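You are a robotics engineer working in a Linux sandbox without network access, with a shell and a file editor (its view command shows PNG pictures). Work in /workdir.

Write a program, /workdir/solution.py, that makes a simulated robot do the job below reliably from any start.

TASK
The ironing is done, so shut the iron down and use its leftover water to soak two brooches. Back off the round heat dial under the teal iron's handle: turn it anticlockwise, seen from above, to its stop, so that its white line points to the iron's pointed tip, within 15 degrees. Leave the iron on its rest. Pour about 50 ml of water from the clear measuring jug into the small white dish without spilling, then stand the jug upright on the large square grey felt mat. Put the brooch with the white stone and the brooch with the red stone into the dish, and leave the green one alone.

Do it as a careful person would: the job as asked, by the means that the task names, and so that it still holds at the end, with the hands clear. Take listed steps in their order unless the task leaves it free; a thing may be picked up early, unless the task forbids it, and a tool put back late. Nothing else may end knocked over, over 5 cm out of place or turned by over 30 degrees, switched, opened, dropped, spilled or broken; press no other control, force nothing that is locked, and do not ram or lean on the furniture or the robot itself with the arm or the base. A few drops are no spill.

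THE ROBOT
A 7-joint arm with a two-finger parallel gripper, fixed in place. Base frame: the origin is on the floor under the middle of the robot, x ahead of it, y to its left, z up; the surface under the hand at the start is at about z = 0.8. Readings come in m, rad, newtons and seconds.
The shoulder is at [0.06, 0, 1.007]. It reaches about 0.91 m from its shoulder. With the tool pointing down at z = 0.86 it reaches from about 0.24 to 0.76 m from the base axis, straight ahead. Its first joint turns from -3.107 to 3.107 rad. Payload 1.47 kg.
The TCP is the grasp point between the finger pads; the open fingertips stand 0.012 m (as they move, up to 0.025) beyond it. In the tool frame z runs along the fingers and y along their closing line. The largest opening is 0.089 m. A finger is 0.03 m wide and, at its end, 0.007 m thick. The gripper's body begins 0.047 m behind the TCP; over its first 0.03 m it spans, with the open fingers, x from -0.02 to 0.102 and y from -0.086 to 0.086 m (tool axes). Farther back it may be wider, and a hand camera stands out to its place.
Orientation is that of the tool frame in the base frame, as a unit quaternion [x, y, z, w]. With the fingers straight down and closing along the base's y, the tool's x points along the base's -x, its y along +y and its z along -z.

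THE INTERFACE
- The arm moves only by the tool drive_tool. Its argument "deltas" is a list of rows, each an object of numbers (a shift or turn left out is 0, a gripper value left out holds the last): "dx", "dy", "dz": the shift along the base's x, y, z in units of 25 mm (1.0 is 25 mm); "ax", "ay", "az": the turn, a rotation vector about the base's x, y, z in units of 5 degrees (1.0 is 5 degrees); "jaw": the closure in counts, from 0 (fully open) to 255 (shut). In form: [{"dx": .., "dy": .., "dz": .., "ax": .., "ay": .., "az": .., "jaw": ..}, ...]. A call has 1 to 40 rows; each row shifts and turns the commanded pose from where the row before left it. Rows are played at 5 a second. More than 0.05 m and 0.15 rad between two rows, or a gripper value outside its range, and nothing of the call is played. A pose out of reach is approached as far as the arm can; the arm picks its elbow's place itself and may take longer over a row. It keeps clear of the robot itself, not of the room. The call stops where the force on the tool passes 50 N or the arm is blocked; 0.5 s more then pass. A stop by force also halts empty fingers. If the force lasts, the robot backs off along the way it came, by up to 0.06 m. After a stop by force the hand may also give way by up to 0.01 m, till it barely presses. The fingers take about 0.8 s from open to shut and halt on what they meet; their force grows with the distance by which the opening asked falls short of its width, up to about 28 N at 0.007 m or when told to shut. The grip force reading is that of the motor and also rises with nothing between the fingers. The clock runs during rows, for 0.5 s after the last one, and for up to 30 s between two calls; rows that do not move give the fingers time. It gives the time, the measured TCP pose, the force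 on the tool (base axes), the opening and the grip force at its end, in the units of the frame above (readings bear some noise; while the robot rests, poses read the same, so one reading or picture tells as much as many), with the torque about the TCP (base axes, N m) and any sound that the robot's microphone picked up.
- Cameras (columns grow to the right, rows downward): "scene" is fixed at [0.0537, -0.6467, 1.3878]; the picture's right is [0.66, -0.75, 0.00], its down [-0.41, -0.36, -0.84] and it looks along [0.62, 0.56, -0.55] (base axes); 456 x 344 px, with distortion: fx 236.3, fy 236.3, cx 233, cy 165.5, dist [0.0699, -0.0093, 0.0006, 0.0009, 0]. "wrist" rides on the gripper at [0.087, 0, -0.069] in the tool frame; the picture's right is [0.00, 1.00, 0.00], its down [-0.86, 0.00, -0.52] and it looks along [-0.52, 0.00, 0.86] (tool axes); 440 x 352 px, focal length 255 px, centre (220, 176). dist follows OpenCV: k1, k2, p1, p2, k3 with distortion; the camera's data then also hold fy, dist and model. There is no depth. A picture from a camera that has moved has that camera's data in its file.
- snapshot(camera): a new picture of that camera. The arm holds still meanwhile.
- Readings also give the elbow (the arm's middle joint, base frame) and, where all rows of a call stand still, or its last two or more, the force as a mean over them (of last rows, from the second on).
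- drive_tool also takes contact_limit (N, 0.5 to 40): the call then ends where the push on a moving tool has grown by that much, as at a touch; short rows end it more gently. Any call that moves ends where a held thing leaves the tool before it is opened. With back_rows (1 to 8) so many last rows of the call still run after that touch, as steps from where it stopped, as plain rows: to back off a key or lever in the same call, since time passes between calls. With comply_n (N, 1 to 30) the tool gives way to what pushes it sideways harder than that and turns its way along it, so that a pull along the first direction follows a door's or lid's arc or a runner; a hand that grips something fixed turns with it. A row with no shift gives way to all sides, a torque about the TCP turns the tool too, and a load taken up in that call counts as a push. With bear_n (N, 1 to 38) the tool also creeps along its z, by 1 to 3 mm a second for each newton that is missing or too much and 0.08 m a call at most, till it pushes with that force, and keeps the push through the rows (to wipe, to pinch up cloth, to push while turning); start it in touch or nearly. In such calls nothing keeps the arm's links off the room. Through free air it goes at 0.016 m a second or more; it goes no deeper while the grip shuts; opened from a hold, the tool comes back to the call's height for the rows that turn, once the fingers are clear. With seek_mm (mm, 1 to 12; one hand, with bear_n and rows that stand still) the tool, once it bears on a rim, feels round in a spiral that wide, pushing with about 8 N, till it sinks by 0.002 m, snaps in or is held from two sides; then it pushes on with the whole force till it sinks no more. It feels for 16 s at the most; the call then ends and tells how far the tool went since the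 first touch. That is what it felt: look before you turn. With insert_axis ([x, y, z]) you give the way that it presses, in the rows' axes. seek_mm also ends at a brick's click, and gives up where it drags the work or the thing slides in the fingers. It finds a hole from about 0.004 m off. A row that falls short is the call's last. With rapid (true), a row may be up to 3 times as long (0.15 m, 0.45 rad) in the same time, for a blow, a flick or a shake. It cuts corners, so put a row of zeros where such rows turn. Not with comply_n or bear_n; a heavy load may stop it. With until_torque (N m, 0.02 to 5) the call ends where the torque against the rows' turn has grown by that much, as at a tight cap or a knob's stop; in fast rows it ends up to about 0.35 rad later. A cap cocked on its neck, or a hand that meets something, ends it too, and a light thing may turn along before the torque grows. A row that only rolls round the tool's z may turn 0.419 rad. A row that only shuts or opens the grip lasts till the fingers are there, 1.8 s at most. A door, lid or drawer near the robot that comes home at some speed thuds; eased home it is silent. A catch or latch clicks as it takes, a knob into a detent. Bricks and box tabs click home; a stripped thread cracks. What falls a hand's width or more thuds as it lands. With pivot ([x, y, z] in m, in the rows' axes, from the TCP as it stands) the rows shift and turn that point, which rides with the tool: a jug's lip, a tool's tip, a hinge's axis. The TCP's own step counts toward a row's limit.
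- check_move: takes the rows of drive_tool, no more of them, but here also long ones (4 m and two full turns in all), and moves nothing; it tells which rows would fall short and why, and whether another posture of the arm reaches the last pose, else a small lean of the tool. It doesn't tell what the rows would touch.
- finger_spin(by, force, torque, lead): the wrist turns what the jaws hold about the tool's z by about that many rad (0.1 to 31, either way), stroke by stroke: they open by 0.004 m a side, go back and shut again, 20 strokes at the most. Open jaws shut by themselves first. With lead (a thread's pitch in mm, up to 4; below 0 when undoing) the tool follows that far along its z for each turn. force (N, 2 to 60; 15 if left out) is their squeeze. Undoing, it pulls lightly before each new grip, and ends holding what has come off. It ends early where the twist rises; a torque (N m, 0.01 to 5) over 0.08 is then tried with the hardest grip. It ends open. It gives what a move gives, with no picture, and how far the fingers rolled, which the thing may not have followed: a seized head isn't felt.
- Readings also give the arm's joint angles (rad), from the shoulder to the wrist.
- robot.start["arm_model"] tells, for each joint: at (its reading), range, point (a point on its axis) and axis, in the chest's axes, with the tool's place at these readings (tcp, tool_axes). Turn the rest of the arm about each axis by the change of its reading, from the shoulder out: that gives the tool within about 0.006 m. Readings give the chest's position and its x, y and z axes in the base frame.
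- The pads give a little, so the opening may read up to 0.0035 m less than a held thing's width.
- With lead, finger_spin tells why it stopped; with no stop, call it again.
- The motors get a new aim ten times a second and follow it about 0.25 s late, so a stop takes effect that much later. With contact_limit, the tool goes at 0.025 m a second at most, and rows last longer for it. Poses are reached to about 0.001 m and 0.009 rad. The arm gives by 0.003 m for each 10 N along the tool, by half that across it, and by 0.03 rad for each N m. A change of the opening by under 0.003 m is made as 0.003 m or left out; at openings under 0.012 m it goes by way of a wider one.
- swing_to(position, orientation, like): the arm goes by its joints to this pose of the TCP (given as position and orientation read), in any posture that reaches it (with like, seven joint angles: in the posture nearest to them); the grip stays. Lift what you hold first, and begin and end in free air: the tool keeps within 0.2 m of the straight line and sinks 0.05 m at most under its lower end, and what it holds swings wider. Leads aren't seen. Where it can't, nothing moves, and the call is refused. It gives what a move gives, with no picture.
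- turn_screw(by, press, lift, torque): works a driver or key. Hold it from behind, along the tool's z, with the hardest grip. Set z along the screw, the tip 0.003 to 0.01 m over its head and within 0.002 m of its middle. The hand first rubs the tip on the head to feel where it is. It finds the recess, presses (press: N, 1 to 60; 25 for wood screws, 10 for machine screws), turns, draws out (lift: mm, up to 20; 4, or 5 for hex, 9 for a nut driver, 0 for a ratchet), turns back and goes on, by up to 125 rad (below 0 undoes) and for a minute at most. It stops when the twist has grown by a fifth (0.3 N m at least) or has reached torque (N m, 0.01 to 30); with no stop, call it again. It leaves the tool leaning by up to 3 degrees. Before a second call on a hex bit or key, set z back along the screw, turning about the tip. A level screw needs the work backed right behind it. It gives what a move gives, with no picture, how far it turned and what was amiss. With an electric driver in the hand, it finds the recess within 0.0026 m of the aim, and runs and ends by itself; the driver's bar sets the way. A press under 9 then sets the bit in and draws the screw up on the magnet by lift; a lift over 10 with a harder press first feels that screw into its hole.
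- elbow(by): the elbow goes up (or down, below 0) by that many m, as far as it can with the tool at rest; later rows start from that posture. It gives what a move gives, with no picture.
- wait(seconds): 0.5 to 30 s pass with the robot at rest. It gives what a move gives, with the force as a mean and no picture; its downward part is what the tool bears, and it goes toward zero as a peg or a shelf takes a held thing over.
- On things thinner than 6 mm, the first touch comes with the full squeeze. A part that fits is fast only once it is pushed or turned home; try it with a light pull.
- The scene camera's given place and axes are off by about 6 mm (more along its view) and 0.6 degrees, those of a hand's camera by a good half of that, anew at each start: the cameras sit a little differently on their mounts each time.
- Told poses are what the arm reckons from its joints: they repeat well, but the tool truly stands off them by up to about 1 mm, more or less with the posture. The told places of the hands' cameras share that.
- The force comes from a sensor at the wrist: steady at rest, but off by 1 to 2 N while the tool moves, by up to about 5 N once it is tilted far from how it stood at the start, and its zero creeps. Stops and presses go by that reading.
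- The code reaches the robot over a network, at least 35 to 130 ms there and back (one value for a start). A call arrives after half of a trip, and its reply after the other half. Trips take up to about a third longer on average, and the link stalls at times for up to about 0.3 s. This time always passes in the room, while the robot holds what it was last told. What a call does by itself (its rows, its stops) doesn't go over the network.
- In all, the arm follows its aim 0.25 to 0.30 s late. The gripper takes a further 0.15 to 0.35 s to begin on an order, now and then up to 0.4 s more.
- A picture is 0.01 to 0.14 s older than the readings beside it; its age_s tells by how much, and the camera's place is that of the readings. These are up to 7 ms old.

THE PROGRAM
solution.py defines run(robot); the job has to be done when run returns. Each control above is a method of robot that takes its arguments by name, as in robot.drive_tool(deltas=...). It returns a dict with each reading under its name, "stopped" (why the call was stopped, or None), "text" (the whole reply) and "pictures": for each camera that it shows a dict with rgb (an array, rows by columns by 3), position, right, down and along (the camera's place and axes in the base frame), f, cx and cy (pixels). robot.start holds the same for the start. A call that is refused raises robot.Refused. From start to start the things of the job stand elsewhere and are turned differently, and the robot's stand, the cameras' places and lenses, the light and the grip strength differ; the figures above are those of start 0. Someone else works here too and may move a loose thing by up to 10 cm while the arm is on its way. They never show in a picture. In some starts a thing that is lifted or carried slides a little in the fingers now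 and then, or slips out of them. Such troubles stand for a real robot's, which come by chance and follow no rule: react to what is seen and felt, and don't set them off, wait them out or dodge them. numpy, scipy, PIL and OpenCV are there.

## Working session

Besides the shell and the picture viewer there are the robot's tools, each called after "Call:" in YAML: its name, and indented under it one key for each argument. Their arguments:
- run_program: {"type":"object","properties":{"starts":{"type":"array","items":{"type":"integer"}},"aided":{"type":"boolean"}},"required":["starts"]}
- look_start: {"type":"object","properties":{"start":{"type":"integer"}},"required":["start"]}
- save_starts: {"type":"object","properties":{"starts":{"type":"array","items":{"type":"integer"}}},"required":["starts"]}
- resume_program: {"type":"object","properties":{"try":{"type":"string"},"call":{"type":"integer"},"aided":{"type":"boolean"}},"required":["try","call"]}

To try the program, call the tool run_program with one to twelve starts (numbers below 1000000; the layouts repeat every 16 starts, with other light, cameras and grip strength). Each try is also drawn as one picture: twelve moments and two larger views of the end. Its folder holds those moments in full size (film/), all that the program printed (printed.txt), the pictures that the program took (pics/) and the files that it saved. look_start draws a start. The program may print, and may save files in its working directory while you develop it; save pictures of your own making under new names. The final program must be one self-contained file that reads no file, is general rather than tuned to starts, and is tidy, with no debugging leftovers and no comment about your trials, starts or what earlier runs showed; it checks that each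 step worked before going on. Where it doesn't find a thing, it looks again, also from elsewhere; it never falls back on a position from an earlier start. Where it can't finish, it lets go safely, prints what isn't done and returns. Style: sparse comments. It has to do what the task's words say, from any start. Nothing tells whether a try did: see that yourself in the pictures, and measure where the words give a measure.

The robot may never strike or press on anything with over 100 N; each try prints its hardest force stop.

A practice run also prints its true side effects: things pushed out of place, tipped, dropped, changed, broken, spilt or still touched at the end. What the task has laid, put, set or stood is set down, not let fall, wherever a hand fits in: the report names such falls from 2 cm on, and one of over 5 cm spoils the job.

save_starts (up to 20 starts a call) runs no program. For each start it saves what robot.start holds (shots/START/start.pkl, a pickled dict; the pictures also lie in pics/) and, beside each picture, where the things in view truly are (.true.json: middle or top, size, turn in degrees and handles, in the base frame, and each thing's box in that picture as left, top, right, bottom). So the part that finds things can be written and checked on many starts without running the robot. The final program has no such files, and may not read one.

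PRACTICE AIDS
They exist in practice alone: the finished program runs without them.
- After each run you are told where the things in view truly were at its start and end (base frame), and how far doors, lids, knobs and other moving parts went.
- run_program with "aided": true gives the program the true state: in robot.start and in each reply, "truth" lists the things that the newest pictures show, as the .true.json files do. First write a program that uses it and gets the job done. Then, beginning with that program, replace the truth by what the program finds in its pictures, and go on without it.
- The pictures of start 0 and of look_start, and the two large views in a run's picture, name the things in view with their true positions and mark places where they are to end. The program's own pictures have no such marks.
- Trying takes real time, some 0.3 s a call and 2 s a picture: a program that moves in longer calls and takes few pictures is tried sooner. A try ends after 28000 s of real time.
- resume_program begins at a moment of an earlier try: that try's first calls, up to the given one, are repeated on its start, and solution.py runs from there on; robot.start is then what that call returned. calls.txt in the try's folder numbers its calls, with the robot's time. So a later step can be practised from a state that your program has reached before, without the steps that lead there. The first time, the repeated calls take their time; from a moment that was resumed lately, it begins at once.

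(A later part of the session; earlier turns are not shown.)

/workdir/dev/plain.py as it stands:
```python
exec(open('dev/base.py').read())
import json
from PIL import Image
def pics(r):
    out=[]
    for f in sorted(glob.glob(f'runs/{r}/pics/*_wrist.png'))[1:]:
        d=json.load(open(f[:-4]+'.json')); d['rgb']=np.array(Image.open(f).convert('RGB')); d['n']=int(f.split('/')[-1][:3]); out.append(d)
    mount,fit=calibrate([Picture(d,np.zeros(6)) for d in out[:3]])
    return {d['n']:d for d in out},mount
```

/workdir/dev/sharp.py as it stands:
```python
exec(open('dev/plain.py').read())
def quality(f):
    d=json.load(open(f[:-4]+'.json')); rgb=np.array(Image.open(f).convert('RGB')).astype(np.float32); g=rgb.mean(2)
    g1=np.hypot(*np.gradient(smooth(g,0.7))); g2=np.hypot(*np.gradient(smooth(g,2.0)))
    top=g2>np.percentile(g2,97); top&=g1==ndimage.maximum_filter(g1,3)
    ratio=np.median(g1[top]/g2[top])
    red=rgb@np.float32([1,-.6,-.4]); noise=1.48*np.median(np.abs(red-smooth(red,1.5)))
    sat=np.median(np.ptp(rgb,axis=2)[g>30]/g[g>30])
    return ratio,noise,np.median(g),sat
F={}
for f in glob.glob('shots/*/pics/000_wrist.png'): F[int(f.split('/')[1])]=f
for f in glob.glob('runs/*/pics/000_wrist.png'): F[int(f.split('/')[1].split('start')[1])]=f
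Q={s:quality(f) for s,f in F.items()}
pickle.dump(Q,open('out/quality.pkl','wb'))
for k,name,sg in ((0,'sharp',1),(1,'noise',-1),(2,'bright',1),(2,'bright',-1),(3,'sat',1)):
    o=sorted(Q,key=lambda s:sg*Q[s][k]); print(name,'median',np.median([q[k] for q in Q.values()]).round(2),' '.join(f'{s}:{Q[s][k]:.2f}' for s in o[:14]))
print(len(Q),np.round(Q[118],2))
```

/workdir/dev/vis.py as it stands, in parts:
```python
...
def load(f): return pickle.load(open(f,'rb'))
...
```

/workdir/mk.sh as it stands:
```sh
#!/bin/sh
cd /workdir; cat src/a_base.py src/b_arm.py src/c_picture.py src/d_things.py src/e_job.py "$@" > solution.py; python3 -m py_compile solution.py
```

Call:
save_starts:
  starts: [200,201,202,203,204,205,206,207,208,209,210,211,212,213,214,215,216,217,218,219]

```text
shots/200: start.pkl, pics/000_scene.true.json, pics/000_wrist.true.json
shots/201: start.pkl, pics/000_scene.true.json, pics/000_wrist.true.json
shots/202: start.pkl, pics/000_scene.true.json, pics/000_wrist.true.json
shots/203: start.pkl, pics/000_scene.true.json, pics/000_wrist.true.json
shots/204: start.pkl, pics/000_scene.true.json, pics/000_wrist.true.json
shots/205: start.pkl, pics/000_scene.true.json, pics/000_wrist.true.json
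shots/206: start.pkl, pics/000_scene.true.json, pics/000_wrist.true.json
shots/207: start.pkl, pics/000_scene.true.json, pics/000_wrist.true.json
shots/208: start.pkl, pics/000_scene.true.json, pics/000_wrist.true.json
shots/209: start.pkl, pics/000_scene.true.json, pics/000_wrist.true.json
shots/210: start.pkl, pics/000_scene.true.json, pics/000_wrist.true.json
shots/211: start.pkl, pics/000_scene.true.json, pics/000_wrist.true.json
shots/212: start.pkl, pics/000_scene.true.json, pics/000_wrist.true.json
shots/213: start.pkl, pics/000_scene.true.json, pics/000_wrist.true.json
shots/214: start.pkl, pics/000_scene.true.json, pics/000_wrist.true.json
shots/215: start.pkl, pics/000_scene.true.json, pics/000_wrist.true.json
shots/216: start.pkl, pics/000_scene.true.json, pics/000_wrist.true.json
shots/217: start.pkl, pics/000_scene.true.json, pics/000_wrist.true.json
shots/218: start.pkl, pics/000_scene.true.json, pics/000_wrist.true.json
shots/219: start.pkl, pics/000_scene.true.json, pics/000_wrist.true.json
```

Call:
save_starts:
  starts: [220,221,222,223,224,225,226,227,228,229,230,231,232,233,234,235,236,237,238,239]

```text
shots/220: start.pkl, pics/000_scene.true.json, pics/000_wrist.true.json
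shots/221: start.pkl, pics/000_scene.true.json, pics/000_wrist.true.json
shots/222: start.pkl, pics/000_scene.true.json, pics/000_wrist.true.json
shots/223: start.pkl, pics/000_scene.true.json, pics/000_wrist.true.json
shots/224: start.pkl, pics/000_scene.true.json, pics/000_wrist.true.json
shots/225: start.pkl, pics/000_scene.true.json, pics/000_wrist.true.json
shots/226: start.pkl, pics/000_scene.true.json, pics/000_wrist.true.json
shots/227: start.pkl, pics/000_scene.true.json, pics/000_wrist.true.json
shots/228: start.pkl, pics/000_scene.true.json, pics/000_wrist.true.json
shots/229: start.pkl, pics/000_scene.true.json, pics/000_wrist.true.json
shots/230: start.pkl, pics/000_scene.true.json, pics/000_wrist.true.json
shots/231: start.pkl, pics/000_scene.true.json, pics/000_wrist.true.json
shots/232: start.pkl, pics/000_scene.true.json, pics/000_wrist.true.json
shots/233: start.pkl, pics/000_scene.true.json, pics/000_wrist.true.json
shots/234: start.pkl, pics/000_scene.true.json, pics/000_wrist.true.json
shots/235: start.pkl, pics/000_scene.true.json, pics/000_wrist.true.json
shots/236: start.pkl, pics/000_scene.true.json, pics/000_wrist.true.json
shots/237: start.pkl, pics/000_scene.true.json, pics/000_wrist.true.json
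shots/238: start.pkl, pics/000_scene.true.json, pics/000_wrist.true.json
shots/239: start.pkl, pics/000_scene.true.json, pics/000_wrist.true.json
```

Call:
save_starts:
  starts: [240,241,242,243,244,245,246,247,248,249,250,251,252,253,254,255,256,257,258,259]

```text
shots/240: start.pkl, pics/000_scene.true.json, pics/000_wrist.true.json
shots/241: start.pkl, pics/000_scene.true.json, pics/000_wrist.true.json
shots/242: start.pkl, pics/000_scene.true.json, pics/000_wrist.true.json
shots/243: start.pkl, pics/000_scene.true.json, pics/000_wrist.true.json
shots/244: start.pkl, pics/000_scene.true.json, pics/000_wrist.true.json
shots/245: start.pkl, pics/000_scene.true.json, pics/000_wrist.true.json
shots/246: start.pkl, pics/000_scene.true.json, pics/000_wrist.true.json
shots/247: start.pkl, pics/000_scene.true.json, pics/000_wrist.true.json
shots/248: start.pkl, pics/000_scene.true.json, pics/000_wrist.true.json
shots/249: start.pkl, pics/000_scene.true.json, pics/000_wrist.true.json
shots/250: start.pkl, pics/000_scene.true.json, pics/000_wrist.true.json
shots/251: start.pkl, pics/000_scene.true.json, pics/000_wrist.true.json
shots/252: start.pkl, pics/000_scene.true.json, pics/000_wrist.true.json
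shots/253: start.pkl, pics/000_scene.true.json, pics/000_wrist.true.json
shots/254: start.pkl, pics/000_scene.true.json, pics/000_wrist.true.json
shots/255: start.pkl, pics/000_scene.true.json, pics/000_wrist.true.json
shots/256: start.pkl, pics/000_scene.true.json, pics/000_wrist.true.json
shots/257: start.pkl, pics/000_scene.true.json, pics/000_wrist.true.json
shots/258: start.pkl, pics/000_scene.true.json, pics/000_wrist.true.json
shots/259: start.pkl, pics/000_scene.true.json, pics/000_wrist.true.json
```

Call:
save_starts:
  starts: [260,261,262,263,264,265,266,267,268,269,270,271,272,273,274,275,276,277,278,279]

```text
shots/260: start.pkl, pics/000_scene.true.json, pics/000_wrist.true.json
shots/261: start.pkl, pics/000_scene.true.json, pics/000_wrist.true.json
shots/262: start.pkl, pics/000_scene.true.json, pics/000_wrist.true.json
shots/263: start.pkl, pics/000_scene.true.json, pics/000_wrist.true.json
shots/264: start.pkl, pics/000_scene.true.json, pics/000_wrist.true.json
shots/265: start.pkl, pics/000_scene.true.json, pics/000_wrist.true.json
shots/266: start.pkl, pics/000_scene.true.json, pics/000_wrist.true.json
shots/267: start.pkl, pics/000_scene.true.json, pics/000_wrist.true.json
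shots/268: start.pkl, pics/000_scene.true.json, pics/000_wrist.true.json
shots/269: start.pkl, pics/000_scene.true.json, pics/000_wrist.true.json
shots/270: start.pkl, pics/000_scene.true.json, pics/000_wrist.true.json
shots/271: start.pkl, pics/000_scene.true.json, pics/000_wrist.true.json
shots/272: start.pkl, pics/000_scene.true.json, pics/000_wrist.true.json
shots/273: start.pkl, pics/000_scene.true.json, pics/000_wrist.true.json
shots/274: start.pkl, pics/000_scene.true.json, pics/000_wrist.true.json
shots/275: start.pkl, pics/000_scene.true.json, pics/000_wrist.true.json
shots/276: start.pkl, pics/000_scene.true.json, pics/000_wrist.true.json
shots/277: start.pkl, pics/000_scene.true.json, pics/000_wrist.true.json
shots/278: start.pkl, pics/000_scene.true.json, pics/000_wrist.true.json
shots/279: start.pkl, pics/000_scene.true.json, pics/000_wrist.true.json
```

Call:
save_starts:
  starts: [280,281,282,283,284,285,286,287,288,289,290,291,292,293,294,295,296,297,298,299]

```text
shots/280: start.pkl, pics/000_scene.true.json, pics/000_wrist.true.json
shots/281: start.pkl, pics/000_scene.true.json, pics/000_wrist.true.json
shots/282: start.pkl, pics/000_scene.true.json, pics/000_wrist.true.json
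shots/283: start.pkl, pics/000_scene.true.json, pics/000_wrist.true.json
shots/284: start.pkl, pics/000_scene.true.json, pics/000_wrist.true.json
shots/285: start.pkl, pics/000_scene.true.json, pics/000_wrist.true.json
shots/286: start.pkl, pics/000_scene.true.json, pics/000_wrist.true.json
shots/287: start.pkl, pics/000_scene.true.json, pics/000_wrist.true.json
shots/288: start.pkl, pics/000_scene.true.json, pics/000_wrist.true.json
shots/289: start.pkl, pics/000_scene.true.json, pics/000_wrist.true.json
shots/290: start.pkl, pics/000_scene.true.json, pics/000_wrist.true.json
shots/291: start.pkl, pics/000_scene.true.json, pics/000_wrist.true.json
shots/292: start.pkl, pics/000_scene.true.json, pics/000_wrist.true.json
shots/293: start.pkl, pics/000_scene.true.json, pics/000_wrist.true.json
shots/294: start.pkl, pics/000_scene.true.json, pics/000_wrist.true.json
shots/295: start.pkl, pics/000_scene.true.json, pics/000_wrist.true.json
shots/296: start.pkl, pics/000_scene.true.json, pics/000_wrist.true.json
shots/297: start.pkl, pics/000_scene.true.json, pics/000_wrist.true.json
shots/298: start.pkl, pics/000_scene.true.json, pics/000_wrist.true.json
shots/299: start.pkl, pics/000_scene.true.json, pics/000_wrist.true.json
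```

```bash
cd /workdir && python3 dev/sharp.py && python3 -c "
import pickle; Q=pickle.load(open('out/quality.pkl','rb'))
for s in sorted(Q,key=lambda s:Q[s][0]-0.5*Q[s][1]/Q[s][2]*100)[:16]: print(s,s%16,[round(float(x),2) for x in Q[s]])"; ./mk.sh dev/wrap.py
```

```text
sharp median 2.28 118:1.76 117:1.78 210:1.81 236:1.82 255:1.84 291:1.85 268:1.85 9:1.89 273:1.89 289:1.90 218:1.90 27:1.91 223:1.92 254:1.93
noise median 0.74 252:1.32 113:1.30 282:1.30 23:1.30 286:1.29 87:1.29 85:1.28 58:1.27 88:1.27 261:1.26 46:1.23 29:1.23 263:1.23 1:1.21
bright median 99.67 0:71.00 284:71.33 27:72.67 45:74.67 288:76.00 293:77.00 51:77.00 244:78.33 3:79.67 260:80.33 82:80.33 267:80.67 36:80.67 269:81.00
bright median 99.67 289:136.33 115:134.00 120:133.67 259:131.67 216:131.33 254:130.00 242:129.33 233:126.00 251:124.67 7:124.33 73:123.67 6:123.00 112:122.33 87:122.00
sat median 0.09 289:0.04 233:0.04 205:0.05 242:0.05 266:0.05 50:0.06 228:0.06 209:0.06 40:0.06 243:0.06 8:0.06 262:0.06 273:0.06 13:0.06
185 [ 1.76  1.15 88.    0.08]
118 6 [1.76, 1.15, 88.0, 0.08]
27 11 [1.91, 1.07, 72.67, 0.09]
117 5 [1.78, 0.79, 84.0, 0.13]
252 12 [2.18, 1.32, 82.0, 0.12]
215 7 [2.03, 1.13, 87.67, 0.12]
9 9 [1.89, 1.06, 105.67, 0.08]
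45 13 [2.16, 1.16, 74.67, 0.09]
54 6 [1.96, 1.0, 95.33, 0.12]
218 10 [1.9, 0.88, 96.0, 0.08]
261 5 [2.15, 1.26, 90.67, 0.09]
236 12 [1.82, 0.59, 81.67, 0.16]
232 8 [1.94, 0.81, 85.0, 0.11]
51 3 [2.19, 1.12, 77.0, 0.09]
297 9 [2.05, 1.14, 100.0, 0.1]
250 10 [2.14, 1.18, 93.33, 0.2]
121 9 [1.98, 0.93, 98.67, 0.08]
```

Call:
run_program:
  starts: [118,252,215,218,236,255,289,286,45,27,233,284]
  aided: true

```text
start 118: the program ran to its end; ended at 292 s after 160 calls; force stops 0; side effects: spilled 7 ml or g; something was spilt; picture: runs/030_start118/film.png
truly, at the start (base frame, m): iron heat dial middle [0.665, 0.24, 0.885], turned to 170.0 degrees (shut 0.0, open 270.0); measuring jug middle [0.659, 0.402, 0.872], turned -3.0 degrees; trinket dish middle [0.254, 0.297, 0.812], turned -76.0 degrees; pressing mat top [0.717, -0.125, 0.811], turned -90.0 degrees; hijab brooch middle [0.687, 0.075, 0.817], turned -90.0 degrees; hijab brooch middle [0.517, 0.095, 0.817], turned -90.0 degrees
truly, at the end (base frame, m): iron heat dial middle [0.663, 0.24, 0.885], turned to 0.5 degrees (shut 0.0, open 270.0); measuring jug middle [0.572, -0.229, 0.884], turned -79.0 degrees; trinket dish middle [0.254, 0.298, 0.812], turned -73.0 degrees; pressing mat top [0.717, -0.125, 0.811], turned -90.0 degrees; iron middle [0.648, 0.24, 0.882], turned 0.0 degrees
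truly, parts that move: iron heat dial turns from 0 (shut) to 270 (open) degrees: 170 at the start, 0 to 170.6 on the way, 0.5 at the end; water spray trigger turns from 0 (shut) to 20 (open) degrees: -0 at the start, -0 to -0 on the way, -0 at the end; left table drawer slides from 0 (shut) to 300 (open) mm: 0 at the start, 0 to 0 on the way, 0 at the end; middle table drawer slides from 0 (shut) to 300 (open) mm: 0 at the start, 0 to 0 on the way, 0 at the end
calls 160 time 291.8 poured [83]

start 252: the program ran to its end; ended at 280 s after 148 calls; force stops 0; side effects: none; picture: runs/030_start252/film.png
truly, at the start (base frame, m): iron heat dial middle [0.665, 0.19, 0.885], turned to 170.0 degrees (shut 0.0, open 270.0); measuring jug middle [0.596, 0.406, 0.872], turned -158.0 degrees; trinket dish middle [0.286, 0.164, 0.812], turned 52.0 degrees; pressing mat top [0.717, -0.173, 0.811], turned -90.0 degrees; hijab brooch middle [0.687, 0.027, 0.817], turned -90.0 degrees; hijab brooch middle [0.517, 0.047, 0.817], turned -90.0 degrees; iron middle [0.65, 0.19, 0.882], turned 0.0 degrees; iron rest middle [0.65, 0.19, 0.803], turned -90.0 degrees
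truly, at the end (base frame, m): iron heat dial middle [0.664, 0.19, 0.885], turned to 0.6 degrees (shut 0.0, open 270.0); measuring jug middle [0.568, -0.279, 0.884], turned -97.0 degrees; trinket dish middle [0.286, 0.164, 0.812], turned 52.0 degrees; pressing mat top [0.717, -0.173, 0.811], turned -90.0 degrees; iron middle [0.65, 0.19, 0.882], turned 0.0 degrees; iron rest middle [0.65, 0.19, 0.803], turned -90.0 degrees
truly, parts that move: iron heat dial turns from 0 (shut) to 270 (open) degrees: 170 at the start, 0 to 170.1 on the way, 0.6 at the end; water spray trigger turns from 0 (shut) to 20 (open) degrees: -0 at the start, -0 to -0 on the way, -0 at the end
calls 148 time 280.3 poured [34, 50]

start 215: the program ran to its end; ended at 338 s after 184 calls; force stops 0; side effects: none; picture: runs/030_start215/film.png
truly, at the start (base frame, m): iron heat dial middle [0.665, 0.24, 0.885], turned to 170.0 degrees (shut 0.0, open 270.0); measuring jug middle [0.458, 0.443, 0.872], turned -141.0 degrees; trinket dish middle [0.257, 0.109, 0.812], turned -173.0 degrees; pressing mat top [0.717, -0.126, 0.811], turned -90.0 degrees; hijab brooch middle [0.687, 0.074, 0.817], turned -90.0 degrees; hijab brooch middle [0.517, 0.094, 0.817], turned -90.0 degrees
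truly, at the end (base frame, m): iron heat dial middle [0.663, 0.241, 0.885], turned to 0.1 degrees (shut 0.0, open 270.0); measuring jug middle [0.561, -0.229, 0.884], turned -106.0 degrees; trinket dish middle [0.257, 0.11, 0.812], turned -173.0 degrees; iron middle [0.648, 0.241, 0.882], turned 0.0 degrees
truly, parts that move: iron heat dial turns from 0 (shut) to 270 (open) degrees: 170 at the start, 0.1 to 170.6 on the way, 0.1 at the end; water spray trigger turns from 0 (shut) to 20 (open) degrees: -0 at the start, -0 to -0 on the way, -0 at the end
calls 184 time 337.7 poured [0, 27, 55]

start 218: the program ran to its end; ended at 309 s after 158 calls; force stops 0; side effects: none; picture: runs/030_start218/film.png
truly, at the start (base frame, m): iron heat dial middle [0.665, 0.24, 0.885], turned to 170.0 degrees (shut 0.0, open 270.0); measuring jug middle [0.558, 0.443, 0.872], turned -136.0 degrees; trinket dish middle [0.259, 0.211, 0.812], turned -103.0 degrees; pressing mat top [0.682, -0.16, 0.811], turned -90.0 degrees; hijab brooch middle [0.652, 0.04, 0.817], turned -90.0 degrees; hijab brooch middle [0.482, 0.06, 0.817], turned -90.0 degrees; iron middle [0.65, 0.24, 0.882], turned 0.0 degrees; left table drawer middle [0.388, 0.162, 0.676], slid to 0.0 (shut 0.0, open 0.3); iron rest middle [0.65, 0.24, 0.803], turned -90.0 degrees
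truly, at the end (base frame, m): iron heat dial middle [0.663, 0.239, 0.885], turned to 0.7 degrees (shut 0.0, open 270.0); measuring jug middle [0.532, -0.266, 0.884], turned -108.0 degrees; trinket dish middle [0.26, 0.211, 0.812], turned -104.0 degrees; pressing mat top [0.682, -0.16, 0.811], turned -90.0 degrees; iron middle [0.649, 0.239, 0.882], turned 0.0 degrees
truly, parts that move: iron heat dial turns from 0 (shut) to 270 (open) degrees: 170 at the start, 0 to 170.1 on the way, 0.7 at the end; left table drawer slides from 0 (shut) to 300 (open) mm: 0 at the start, 0 to 0 on the way, 0 at the end; water spray trigger turns from 0 (shut) to 20 (open) degrees: -0 at the start, -0 to -0 on the way, -0 at the end; middle table drawer slides from 0 (shut) to 300 (open) mm: 0 at the start, 0 to 0 on the way, 0 at the end
calls 158 time 308.7 poured [34, 53]

start 236: the program ran to its end; ended at 298 s after 161 calls; force stops 0; side effects: none; picture: runs/030_start236/film.png
truly, at the start (base frame, m): iron heat dial middle [0.665, 0.19, 0.885], turned to 170.0 degrees (shut 0.0, open 270.0); measuring jug middle [0.596, 0.406, 0.872], turned -158.0 degrees; trinket dish middle [0.286, 0.164, 0.812], turned 52.0 degrees; pressing mat top [0.717, -0.173, 0.811], turned -90.0 degrees; hijab brooch middle [0.687, 0.027, 0.817], turned -90.0 degrees; hijab brooch middle [0.517, 0.047, 0.817], turned -90.0 degrees
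truly, at the end (base frame, m): iron heat dial middle [0.663, 0.19, 0.885], turned to 0.5 degrees (shut 0.0, open 270.0); measuring jug middle [0.569, -0.28, 0.884], turned -99.0 degrees; trinket dish middle [0.286, 0.164, 0.812], turned 52.0 degrees; pressing mat top [0.717, -0.173, 0.811], turned -90.0 degrees; iron middle [0.649, 0.19, 0.882], turned 0.0 degrees; iron rest middle [0.65, 0.19, 0.803], turned -90.0 degrees
truly, parts that move: iron heat dial turns from 0 (shut) to 270 (open) degrees: 170 at the start, 0 to 170.3 on the way, 0.5 at the end; water spray trigger turns from 0 (shut) to 20 (open) degrees: -0 at the start, -0 to -0 on the way, -0 at the end
calls 161 time 297.5 poured [30, 53]

start 255: the program ran to its end; ended at 275 s after 143 calls; force stops 0; side effects: none; picture: runs/030_start255/film.png
truly, at the start (base frame, m): iron heat dial middle [0.665, 0.19, 0.885], turned to 170.0 degrees (shut 0.0, open 270.0); measuring jug middle [0.499, 0.371, 0.872], turned 175.0 degrees; trinket dish middle [0.393, 0.188, 0.812], turned 163.0 degrees; pressing mat top [0.75, -0.21, 0.811], turned -90.0 degrees; hijab brooch middle [0.72, -0.01, 0.817], turned -90.0 degrees; hijab brooch middle [0.55, 0.01, 0.817], turned -90.0 degrees; iron middle [0.65, 0.19, 0.882], turned 0.0 degrees; iron rest middle [0.65, 0.19, 0.803], turned -90.0 degrees
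truly, at the end (base frame, m): iron heat dial middle [0.665, 0.189, 0.885], turned to 0.4 degrees (shut 0.0, open 270.0); measuring jug middle [0.587, -0.31, 0.884], turned -150.0 degrees; trinket dish middle [0.395, 0.188, 0.812], turned 160.0 degrees; pressing mat top [0.75, -0.21, 0.811], turned -90.0 degrees; iron middle [0.65, 0.189, 0.882], turned 0.0 degrees; iron rest middle [0.65, 0.19, 0.803], turned -90.0 degrees
truly, parts that move: iron heat dial turns from 0 (shut) to 270 (open) degrees: 170 at the start, 0 to 170.5 on the way, 0.4 at the end; water spray trigger turns from 0 (shut) to 20 (open) degrees: -0 at the start, -0 to -0 on the way, -0 at the end
calls 143 time 275.0 poured [21, 46]

start 289: the program ran to its end; ended at 315 s after 158 calls; force stops 0; side effects: none; picture: runs/030_start289/film.png
truly, at the start (base frame, m): iron heat dial middle [0.665, 0.29, 0.885], turned to 170.0 degrees (shut 0.0, open 270.0); measuring jug middle [0.589, 0.497, 0.872], turned -30.0 degrees; trinket dish middle [0.262, 0.321, 0.812], turned 173.0 degrees; pressing mat top [0.717, -0.097, 0.811], turned -90.0 degrees; hijab brooch middle [0.687, 0.103, 0.817], turned -90.0 degrees; hijab brooch middle [0.517, 0.123, 0.817], turned -90.0 degrees; pressing mat middle [0.717, -0.097, 0.806], turned -90.0 degrees; hijab brooch middle [0.747, -0.157, 0.817], turned -90.0 degrees
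truly, at the end (base frame, m): iron heat dial middle [0.665, 0.289, 0.885], turned to 0.3 degrees (shut 0.0, open 270.0); measuring jug middle [0.565, -0.199, 0.884], turned -111.0 degrees; trinket dish middle [0.262, 0.321, 0.812], turned 174.0 degrees
truly, parts that move: iron heat dial turns from 0 (shut) to 270 (open) degrees: 170 at the start, 0 to 170.6 on the way, 0.3 at the end; water spray trigger turns from 0 (shut) to 20 (open) degrees: -0 at the start, -0 to -0 on the way, -0 at the end; left table drawer slides from 0 (shut) to 300 (open) mm: 0 at the start, 0 to 0 on the way, 0 at the end; middle table drawer slides from 0 (shut) to 300 (open) mm: 0 at the start, 0 to 0 on the way, 0 at the end
calls 158 time 314.9 poured [16, 36, 51]

start 286: the program ran to its end; ended at 334 s after 171 calls; force stops 0; side effects: none; picture: runs/030_start286/film.png
truly, at the start (base frame, m): iron heat dial middle [0.665, 0.24, 0.885], turned to 170.0 degrees (shut 0.0, open 270.0); measuring jug middle [0.599, 0.449, 0.872], turned -100.0 degrees; trinket dish middle [0.356, 0.287, 0.812], turned -2.0 degrees; pressing mat top [0.743, -0.16, 0.811], turned -90.0 degrees; hijab brooch middle [0.713, 0.04, 0.817], turned -90.0 degrees; hijab brooch middle [0.543, 0.06, 0.817], turned -90.0 degrees
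truly, at the end (base frame, m): iron heat dial middle [0.664, 0.24, 0.885], turned to 0.4 degrees (shut 0.0, open 270.0); measuring jug middle [0.579, -0.246, 0.884], turned 174.0 degrees; trinket dish middle [0.356, 0.287, 0.812], turned -2.0 degrees; iron middle [0.649, 0.24, 0.882], turned 0.0 degrees
truly, parts that move: iron heat dial turns from 0 (shut) to 270 (open) degrees: 170 at the start, 0 to 170.4 on the way, 0.4 at the end; water spray trigger turns from 0 (shut) to 20 (open) degrees: -0 at the start, -0 to -0 on the way, -0 at the end; left table drawer slides from 0 (shut) to 300 (open) mm: 0 at the start, 0 to 0 on the way, 0 at the end; middle table drawer slides from 0 (shut) to 300 (open) mm: 0 at the start, 0 to 0 on the way, 0 at the end
calls 171 time 334.2 poured [22, 41, 48]

start 45: the program ran to its end; ended at 274 s after 140 calls; force stops 0; side effects: none; picture: runs/030_start45/film.png
truly, at the start (base frame, m): iron heat dial middle [0.665, 0.24, 0.885], turned to 170.0 degrees (shut 0.0, open 270.0); measuring jug middle [0.637, 0.438, 0.872], turned 155.0 degrees; trinket dish middle [0.326, -0.055, 0.812], turned -171.0 degrees; pressing mat top [0.684, -0.16, 0.811], turned -90.0 degrees; hijab brooch middle [0.654, 0.04, 0.817], turned -90.0 degrees; hijab brooch middle [0.484, 0.06, 0.817], turned -90.0 degrees; iron middle [0.65, 0.24, 0.882], turned 0.0 degrees; iron rest middle [0.65, 0.24, 0.803], turned -90.0 degrees
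truly, at the end (base frame, m): iron heat dial middle [0.663, 0.24, 0.885], turned to 0.5 degrees (shut 0.0, open 270.0); measuring jug middle [0.533, -0.298, 0.884], turned -108.0 degrees; trinket dish middle [0.326, -0.055, 0.812], turned -170.0 degrees; pressing mat top [0.684, -0.16, 0.811], turned -90.0 degrees; iron middle [0.648, 0.24, 0.882], turned 0.0 degrees
truly, parts that move: iron heat dial turns from 0 (shut) to 270 (open) degrees: 170 at the start, 0 to 170.1 on the way, 0.5 at the end; water spray trigger turns from 0 (shut) to 20 (open) degrees: -0 at the start, -0 to -0 on the way, -0 at the end; left table drawer slides from 0 (shut) to 300 (open) mm: 0 at the start, 0 to 0 on the way, 0 at the end; middle table drawer slides from 0 (shut) to 300 (open) mm: 0 at the start, 0 to 0 on the way, 0 at the end
calls 140 time 274.3 poured [27, 50]

start 27: the program ran to its end; ended at 314 s after 158 calls; force stops 0; side effects: none; picture: runs/030_start27/film.png
truly, at the start (base frame, m): iron heat dial middle [0.665, 0.24, 0.885], turned to 170.0 degrees (shut 0.0, open 270.0); measuring jug middle [0.55, 0.431, 0.872], turned 74.0 degrees; trinket dish middle [0.348, 0.158, 0.812], turned 23.0 degrees; pressing mat top [0.717, -0.13, 0.811], turned -90.0 degrees; hijab brooch middle [0.687, 0.07, 0.817], turned -90.0 degrees; hijab brooch middle [0.517, 0.09, 0.817], turned -90.0 degrees; iron middle [0.65, 0.24, 0.882], turned 0.0 degrees; iron rest middle [0.65, 0.24, 0.803], turned -90.0 degrees
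truly, at the end (base frame, m): iron heat dial middle [0.663, 0.24, 0.885], turned to 0.6 degrees (shut 0.0, open 270.0); measuring jug middle [0.558, -0.229, 0.884], turned -150.0 degrees; trinket dish middle [0.35, 0.158, 0.812], turned 22.0 degrees; pressing mat top [0.717, -0.13, 0.811], turned -90.0 degrees; iron middle [0.648, 0.24, 0.882], turned 0.0 degrees
truly, parts that move: iron heat dial turns from 0 (shut) to 270 (open) degrees: 170 at the start, 0 to 170.2 on the way, 0.6 at the end; water spray trigger turns from 0 (shut) to 20 (open) degrees: -0 at the start, -0 to -0 on the way, -0 at the end
calls 158 time 314.2 poured [16, 34, 50]

start 233: the program ran to its end; ended at 394 s after 205 calls; force stops 0; side effects: none; picture: runs/030_start233/film.png
truly, at the start (base frame, m): iron heat dial middle [0.665, 0.29, 0.885], turned to 170.0 degrees (shut 0.0, open 270.0); measuring jug middle [0.656, 0.488, 0.872], turned 163.0 degrees; trinket dish middle [0.276, 0.296, 0.812], turned -132.0 degrees; pressing mat top [0.696, -0.11, 0.811], turned -90.0 degrees; hijab brooch middle [0.666, 0.09, 0.817], turned -90.0 degrees; hijab brooch middle [0.496, 0.11, 0.817], turned -90.0 degrees; pressing mat middle [0.696, -0.11, 0.806], turned -90.0 degrees; hijab brooch middle [0.726, -0.17, 0.817], turned -90.0 degrees
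truly, at the end (base frame, m): iron heat dial middle [0.664, 0.29, 0.885], turned to 0.4 degrees (shut 0.0, open 270.0); measuring jug middle [0.54, -0.218, 0.884], turned -124.0 degrees; trinket dish middle [0.276, 0.297, 0.812], turned -131.0 degrees; pressing mat top [0.696, -0.11, 0.811], turned -90.0 degrees
truly, parts that move: iron heat dial turns from 0 (shut) to 270 (open) degrees: 170 at the start, 0 to 170.3 on the way, 0.4 at the end; water spray trigger turns from 0 (shut) to 20 (open) degrees: -0 at the start, -0 to -0 on the way, -0 at the end
calls 205 time 393.6 poured [27, 41, 43, 43, 51]

start 284: the program ran to its end; ended at 348 s after 181 calls; force stops 0; side effects: none; picture: runs/030_start284/film.png
truly, at the start (base frame, m): iron heat dial middle [0.665, 0.19, 0.885], turned to 170.0 degrees (shut 0.0, open 270.0); measuring jug middle [0.596, 0.406, 0.872], turned -158.0 degrees; trinket dish middle [0.286, 0.164, 0.812], turned 52.0 degrees; pressing mat top [0.717, -0.173, 0.811], turned -90.0 degrees; hijab brooch middle [0.687, 0.027, 0.817], turned -90.0 degrees; hijab brooch middle [0.517, 0.047, 0.817], turned -90.0 degrees; iron middle [0.65, 0.19, 0.882], turned 0.0 degrees; iron rest middle [0.65, 0.19, 0.803], turned -90.0 degrees; left table drawer middle [0.388, 0.112, 0.676], slid to 0.0 (shut 0.0, open 0.3)
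truly, at the end (base frame, m): iron heat dial middle [0.664, 0.189, 0.885], turned to 0.6 degrees (shut 0.0, open 270.0); measuring jug middle [0.562, -0.28, 0.884], turned -89.0 degrees; trinket dish middle [0.287, 0.164, 0.812], turned 51.0 degrees; pressing mat top [0.717, -0.173, 0.811], turned -90.0 degrees; iron middle [0.649, 0.189, 0.882], turned 0.0 degrees; iron rest middle [0.65, 0.19, 0.803], turned -90.0 degrees
truly, parts that move: iron heat dial turns from 0 (shut) to 270 (open) degrees: 170 at the start, 0 to 170.5 on the way, 0.6 at the end; left table drawer slides from 0 (shut) to 300 (open) mm: 0 at the start, 0 to 0 on the way, 0 at the end; water spray trigger turns from 0 (shut) to 20 (open) degrees: -0 at the start, -0 to -0 on the way, -0 at the end
calls 181 time 347.6 poured [30, 36, 49]
```

```bash
cd /workdir && awk '/> pour/{f=1} f' runs/030_start118/log.txt | cut -c1-220 | grep -v "drive_tool\|travel\|  wait" | head -90; cat dev/trk.py
```

```text
 46    99 > pour
 46    99  > take_jug
 46    99   > see_jug
 49   102    - find_jug <pic 49> fn 0.8 = ([0.6435 0.4046 0.8   ], 178.1, 1.494) [0.7s]
 51   106    - find_jug <pic 51> fn 0.8 = ([0.6444 0.4043 0.8   ], 178.1, 1.978) [0.7s]
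 51   106    - jug_water (<pic 49>, <pic 51>) ([0.6444 0.4043 0.8   ], R(x>178,z[0. 0. 1.])) = 364 [0.0s]
 51   106   < see_jug = 364 [1.4s]
 55   114   - marks <pic 55> fit 0.85 tilt 0.00 at pinch [-4.2 -5.1 -0.2] turn [-0.    0.   16.52] pinch 105 z 0.1272
 55   114   - find_jug <pic 55> fn 0.8 = ([0.6419 0.4024 0.8   ], 178.8, 1.3) [0.2s]
 55   114   - jug_stands <pic 55> ([-0.015   0.0559  0.1272], R(x>14,z[-0.15 -0.09 -0.98])) = True [0.3s]
 58   119   - marks <pic 58> fit 0.98 tilt -0.00 at pinch [ 4.5  0.8 -0.3] turn [ 0.   -0.   -0.04] pinch 105 z 0.1272
 58   119   - jug_stands <pic 58> ([-0.015   0.0559  0.1272], R(x>14,z[-0.15 -0.09 -0.98])) = True [0.1s]
 58   119   > lift_jug <pic 58>
 63   127      TRUTH: jug [0.663 0.4   0.897] yaw=-7.0 tilt=1
 63   127    - marks <pic 63> fit 0.67 tilt -1.73 at pinch [-5.   1.6  0.9] turn [-0.42 -1.86  1.34] pinch 105 z 0.1273
 63   127    - jug_water (<pic 58>) ([0.6444 0.4043 0.8   ], R(x>178,z[0. 0. 1.])) = 347.3 [0.0s]
 63   127   < lift_jug = True [0.3s]
 63   127  < take_jug = None [2.6s]
 63   127  > fill_dish
 63   127   > face_dish fn fn
 64   127    - way_to ([0.3171 0.4042 0.842 ], R(x>140,z[0. 0. 1.])) 0.012 = [31: ..([0.3171 0.4042 0.842 ], R(x>140,z[0. 0. 1.]))] [0.0s]
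 66   134      TRUTH: jug [0.328 0.391 0.913] yaw=-46.0 tilt=2
 66   134    - marks <pic 66> fit 0.89 tilt 1.62 at pinch [0.5 0.3 1. ] turn [ 0.54  1.58 -0.59] pinch 101 z 0.1263
 66   134    - find_dish <pic 66> fn = ([0.2512 0.297  0.824 ], 2.203) [0.1s]
 66   134   < face_dish = <pic 66> [0.4s]
 66   134   > tip 58.2
 69   142      TRUTH: jug [0.335 0.223 0.919] yaw=-49.0 tilt=52
 69   142    - marks <pic 69> fit 0.76 tilt 51.63 at pinch [-0.3 -0.1 -0.2] turn [-0.1  -0.45  0.27] pinch 101 z 0.1252
 71   145      TRUTH: jug [0.334 0.224 0.918] yaw=-51.0 tilt=58
 71   145    - marks <pic 71> fit 0.97 tilt 57.39 at pinch [-0.8  0.2  0.5] turn [0.02 0.56 0.74] pinch 101 z 0.1255
 73   147      TRUTH: jug [0.333 0.224 0.917] yaw=-52.0 tilt=58
 73   147    - marks <pic 73> fit 0.92 tilt 57.15 at pinch [-0.8  0.2  0.6] turn [ 0.1  -1.    0.67] pinch 100 z 0.1249
 75   149      TRUTH: jug [0.334 0.224 0.917] yaw=-53.0 tilt=59
 75   149    - marks <pic 75> fit 0.91 tilt 57.21 at pinch [0.1 0.2 1.7] turn [-0.14 -0.62 -0.22] pinch 99 z 0.1244
 77   151      TRUTH: jug [0.335 0.223 0.917] yaw=-54.0 tilt=60
 77   151    - marks <pic 77> fit 0.93 tilt 57.60 at pinch [ 0.2  0.1 -0.8] turn [-0.2  -0.53 -0.26] pinch 99 z 0.1227
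 79   153      TRUTH: jug [0.335 0.223 0.917] yaw=-54.0 tilt=61
 79   153    - marks <pic 79> fit 0.86 tilt 57.99 at pinch [-0.3  0.2  1.1] turn [ 0.07 -0.34  0.25] pinch 100 z 0.1234
 81   155      TRUTH: jug [0.335 0.223 0.918] yaw=-54.0 tilt=61
 81   155    - marks <pic 81> fit 0.85 tilt 56.93 at pinch [0.8 0.2 0.4] turn [-0.23 -1.06 -0.84] pinch 99 z 0.1224
 83   156    - marks <pic 83> fit 0.81 tilt 56.88 at pinch [-0.1  0.1  0.2] turn [-0.06 -0.06  0.05] pinch 100 z 0.1220
 84   164   < tip = 56.88 [1.9s]
 85   164     TRUTH: jug [0.332 0.389 0.91 ] yaw=-47.0 tilt=4
 85   164   - marks <pic 85> fit 0.94 tilt 1.49 at pinch [ 1.  -0.3 -2.1] turn [-0.04  1.56 -0.87] pinch 100 z 0.1218
 85   164   - find_dish <pic 85> fn = ([0.2515 0.2969 0.824 ], 2.172) [0.1s]
 85   164   - dish_water <pic 85> [0.2515 0.2969 0.824 ] = 83.34 [0.0s]
 85   164   - read_poured <pic 85> = 83.34 [0.0s]
 85   164   water 347.3 trim -1.3 overlap 0.04627
 85   164  < fill_dish = True [2.5s]
 85   164 < pour = None [5.1s]
 85   164 > park_jug
 85   164  > stand_jug arr(121, 3)
 85   164   - way_to ([ 0.5699 -0.2121  0.84  ], R(x>169,z[0. 0. 1.])) 0.012 = None [0.9s]
 86   164   - way_to ([ 0.5699 -0.2121  0.84  ], R(x>109,z[0. 0. 1.])) 0.012 = [57: ..([ 0.5699 -0.2121  0.84  ], R(x>109,z[0. 0. 1.]))] [0.0s]
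 88   178   > lower_jug
 90   180      TRUTH: jug [ 0.574 -0.227  0.909] yaw=-77.0 tilt=2
 90   180    - marks <pic 90> fit 0.83 tilt -0.06 at pinch [-0.2 -0.1 -0.6] turn [-0.02  0.03  0.24] pinch 101 z 0.1238
 94   187   < lower_jug = [ 0.57  -0.212  0.812] [0.2s]
 97   191     TRUTH: jug [ 0.572 -0.229  0.884] yaw=-79.0 tilt=0
 97   191  < stand_jug = True [1.4s]
 97   191 < park_jug = None [1.4s]
 97   191 > soak white
 97   191  > take_brooch white
 98   192   > reach_over white
100   197   < reach_over = (6.973, 0, [0. 0. 0.]) [0.1s]
101   197   - find_brooches <pic 101> fn 0.812 = ((white, [0.6873 0.0758 0.812 ], 3.62)) [0.3s]
107   208  < take_brooch = True [0.4s]
107   208  > lay_in_dish
107   208   > face_dish fn fn
108   208    - way_to ([0.2515 0.2969 0.844 ], R(x>57,z[0. 0. 1.])) 0.012 = [45: ..([0.2515 0.2969 0.844 ], R(x>57,z[0. 0. 1.]))] [0.0s]
111   218      TRUTH: brooch [0.251 0.296 0.849] yaw=-41.0 tilt=0
111   218    - find_dish <pic 111> fn = ([0.2543 0.2979 0.824 ], 1.447) [0.1s]
111   218   < face_dish = <pic 111> [0.2s]
115   227  < lay_in_dish = [0.2459 0.285  0.8135] [0.2s]
115   227  > dish_shows 1
116   227   - find_dish <pic 116> fn = ([0.2537 0.298  0.824 ], 1.594) [0.1s]
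116   227  < dish_shows = True [0.1s]
116   227 < soak = None [0.7s]
116   227 > soak red
116   227  > take_brooch red
117   228   > reach_over red
118   231   < reach_over = (11.79, 0, [0. 0. 0.]) [0.1s]
119   231   - find_brooches <pic 119> fn 0.812 = ((red, [0.518  0.0955 0.812 ], 3.616)) [0.3s]
125   242  < take_brooch = True [0.4s]
125   242  > lay_in_dish
125   242   > face_dish fn fn
126   242    - way_to ([0.2537 0.298  0.844 ], R(x>52,z[0. 0. 1.])) 0.012 = [31: ..([0.2537 0.298  0.844 ], R(x>52,z[0. 0. 1.]))] [0.0s]
128   249      TRUTH: brooch [0.253 0.297 0.849] yaw=-50.0 tilt=1
128   249    - find_dish <pic 128> fn = ([0.2542 0.298  0.824 ], 1.293) [0.1s]
128   249   < face_dish = <pic 128> [0.1s]
import re,sys,glob
for r in sys.argv[1:]:
  for d in sorted(glob.glob('runs/'+r+'*')):
    out=[];T='?'
    for l in open(d+'/log.txt'):
        if 'TRUTH' in l and (m:=re.search(r'jug \[.*?\] yaw=\S+( tilt=(\d+))?',l)): T=m.group(2) or '0'
        elif '> tip' in l: out.append('\n   TIP '+l.split()[-1]+':')
        elif '< tip' in l: out.append('|')
        elif '> lift_jug' in l: out.append('\n   LIFT')
        elif '- marks' in l:
            m=re.search(r'pic (\d+)> fit (\S+) tilt (\S+) at pinch \[(.*?)\] turn \[(.*?)\] pinch (\S+)',l); dz=float(m.group(4).split()[2]); dt=float(m.group(5).split()[1])
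            out.append(f"{float(m.group(3)):.1f}/{T}(f{float(m.group(2)):.1f}"+(f" dz{dz:.0f}" if abs(dz)>1.5 else '')+(f" dt{dt:.1f}" if abs(dt)>.5 else '')+')'); pin=m.group(6)
        elif 'jug_water' in l: out.append('J'+l.split('=')[-1].split()[0])
        elif 'dish_water' in l: out.append('D'+l.split('=')[-1].split()[0])
        elif 'read_poured' in l: out.append('tot'+l.split()[5])
        elif '> park_jug' in l: out.append('\n   PARK')
    print(d[5:],'pinch',pin,' '.join(out))
```

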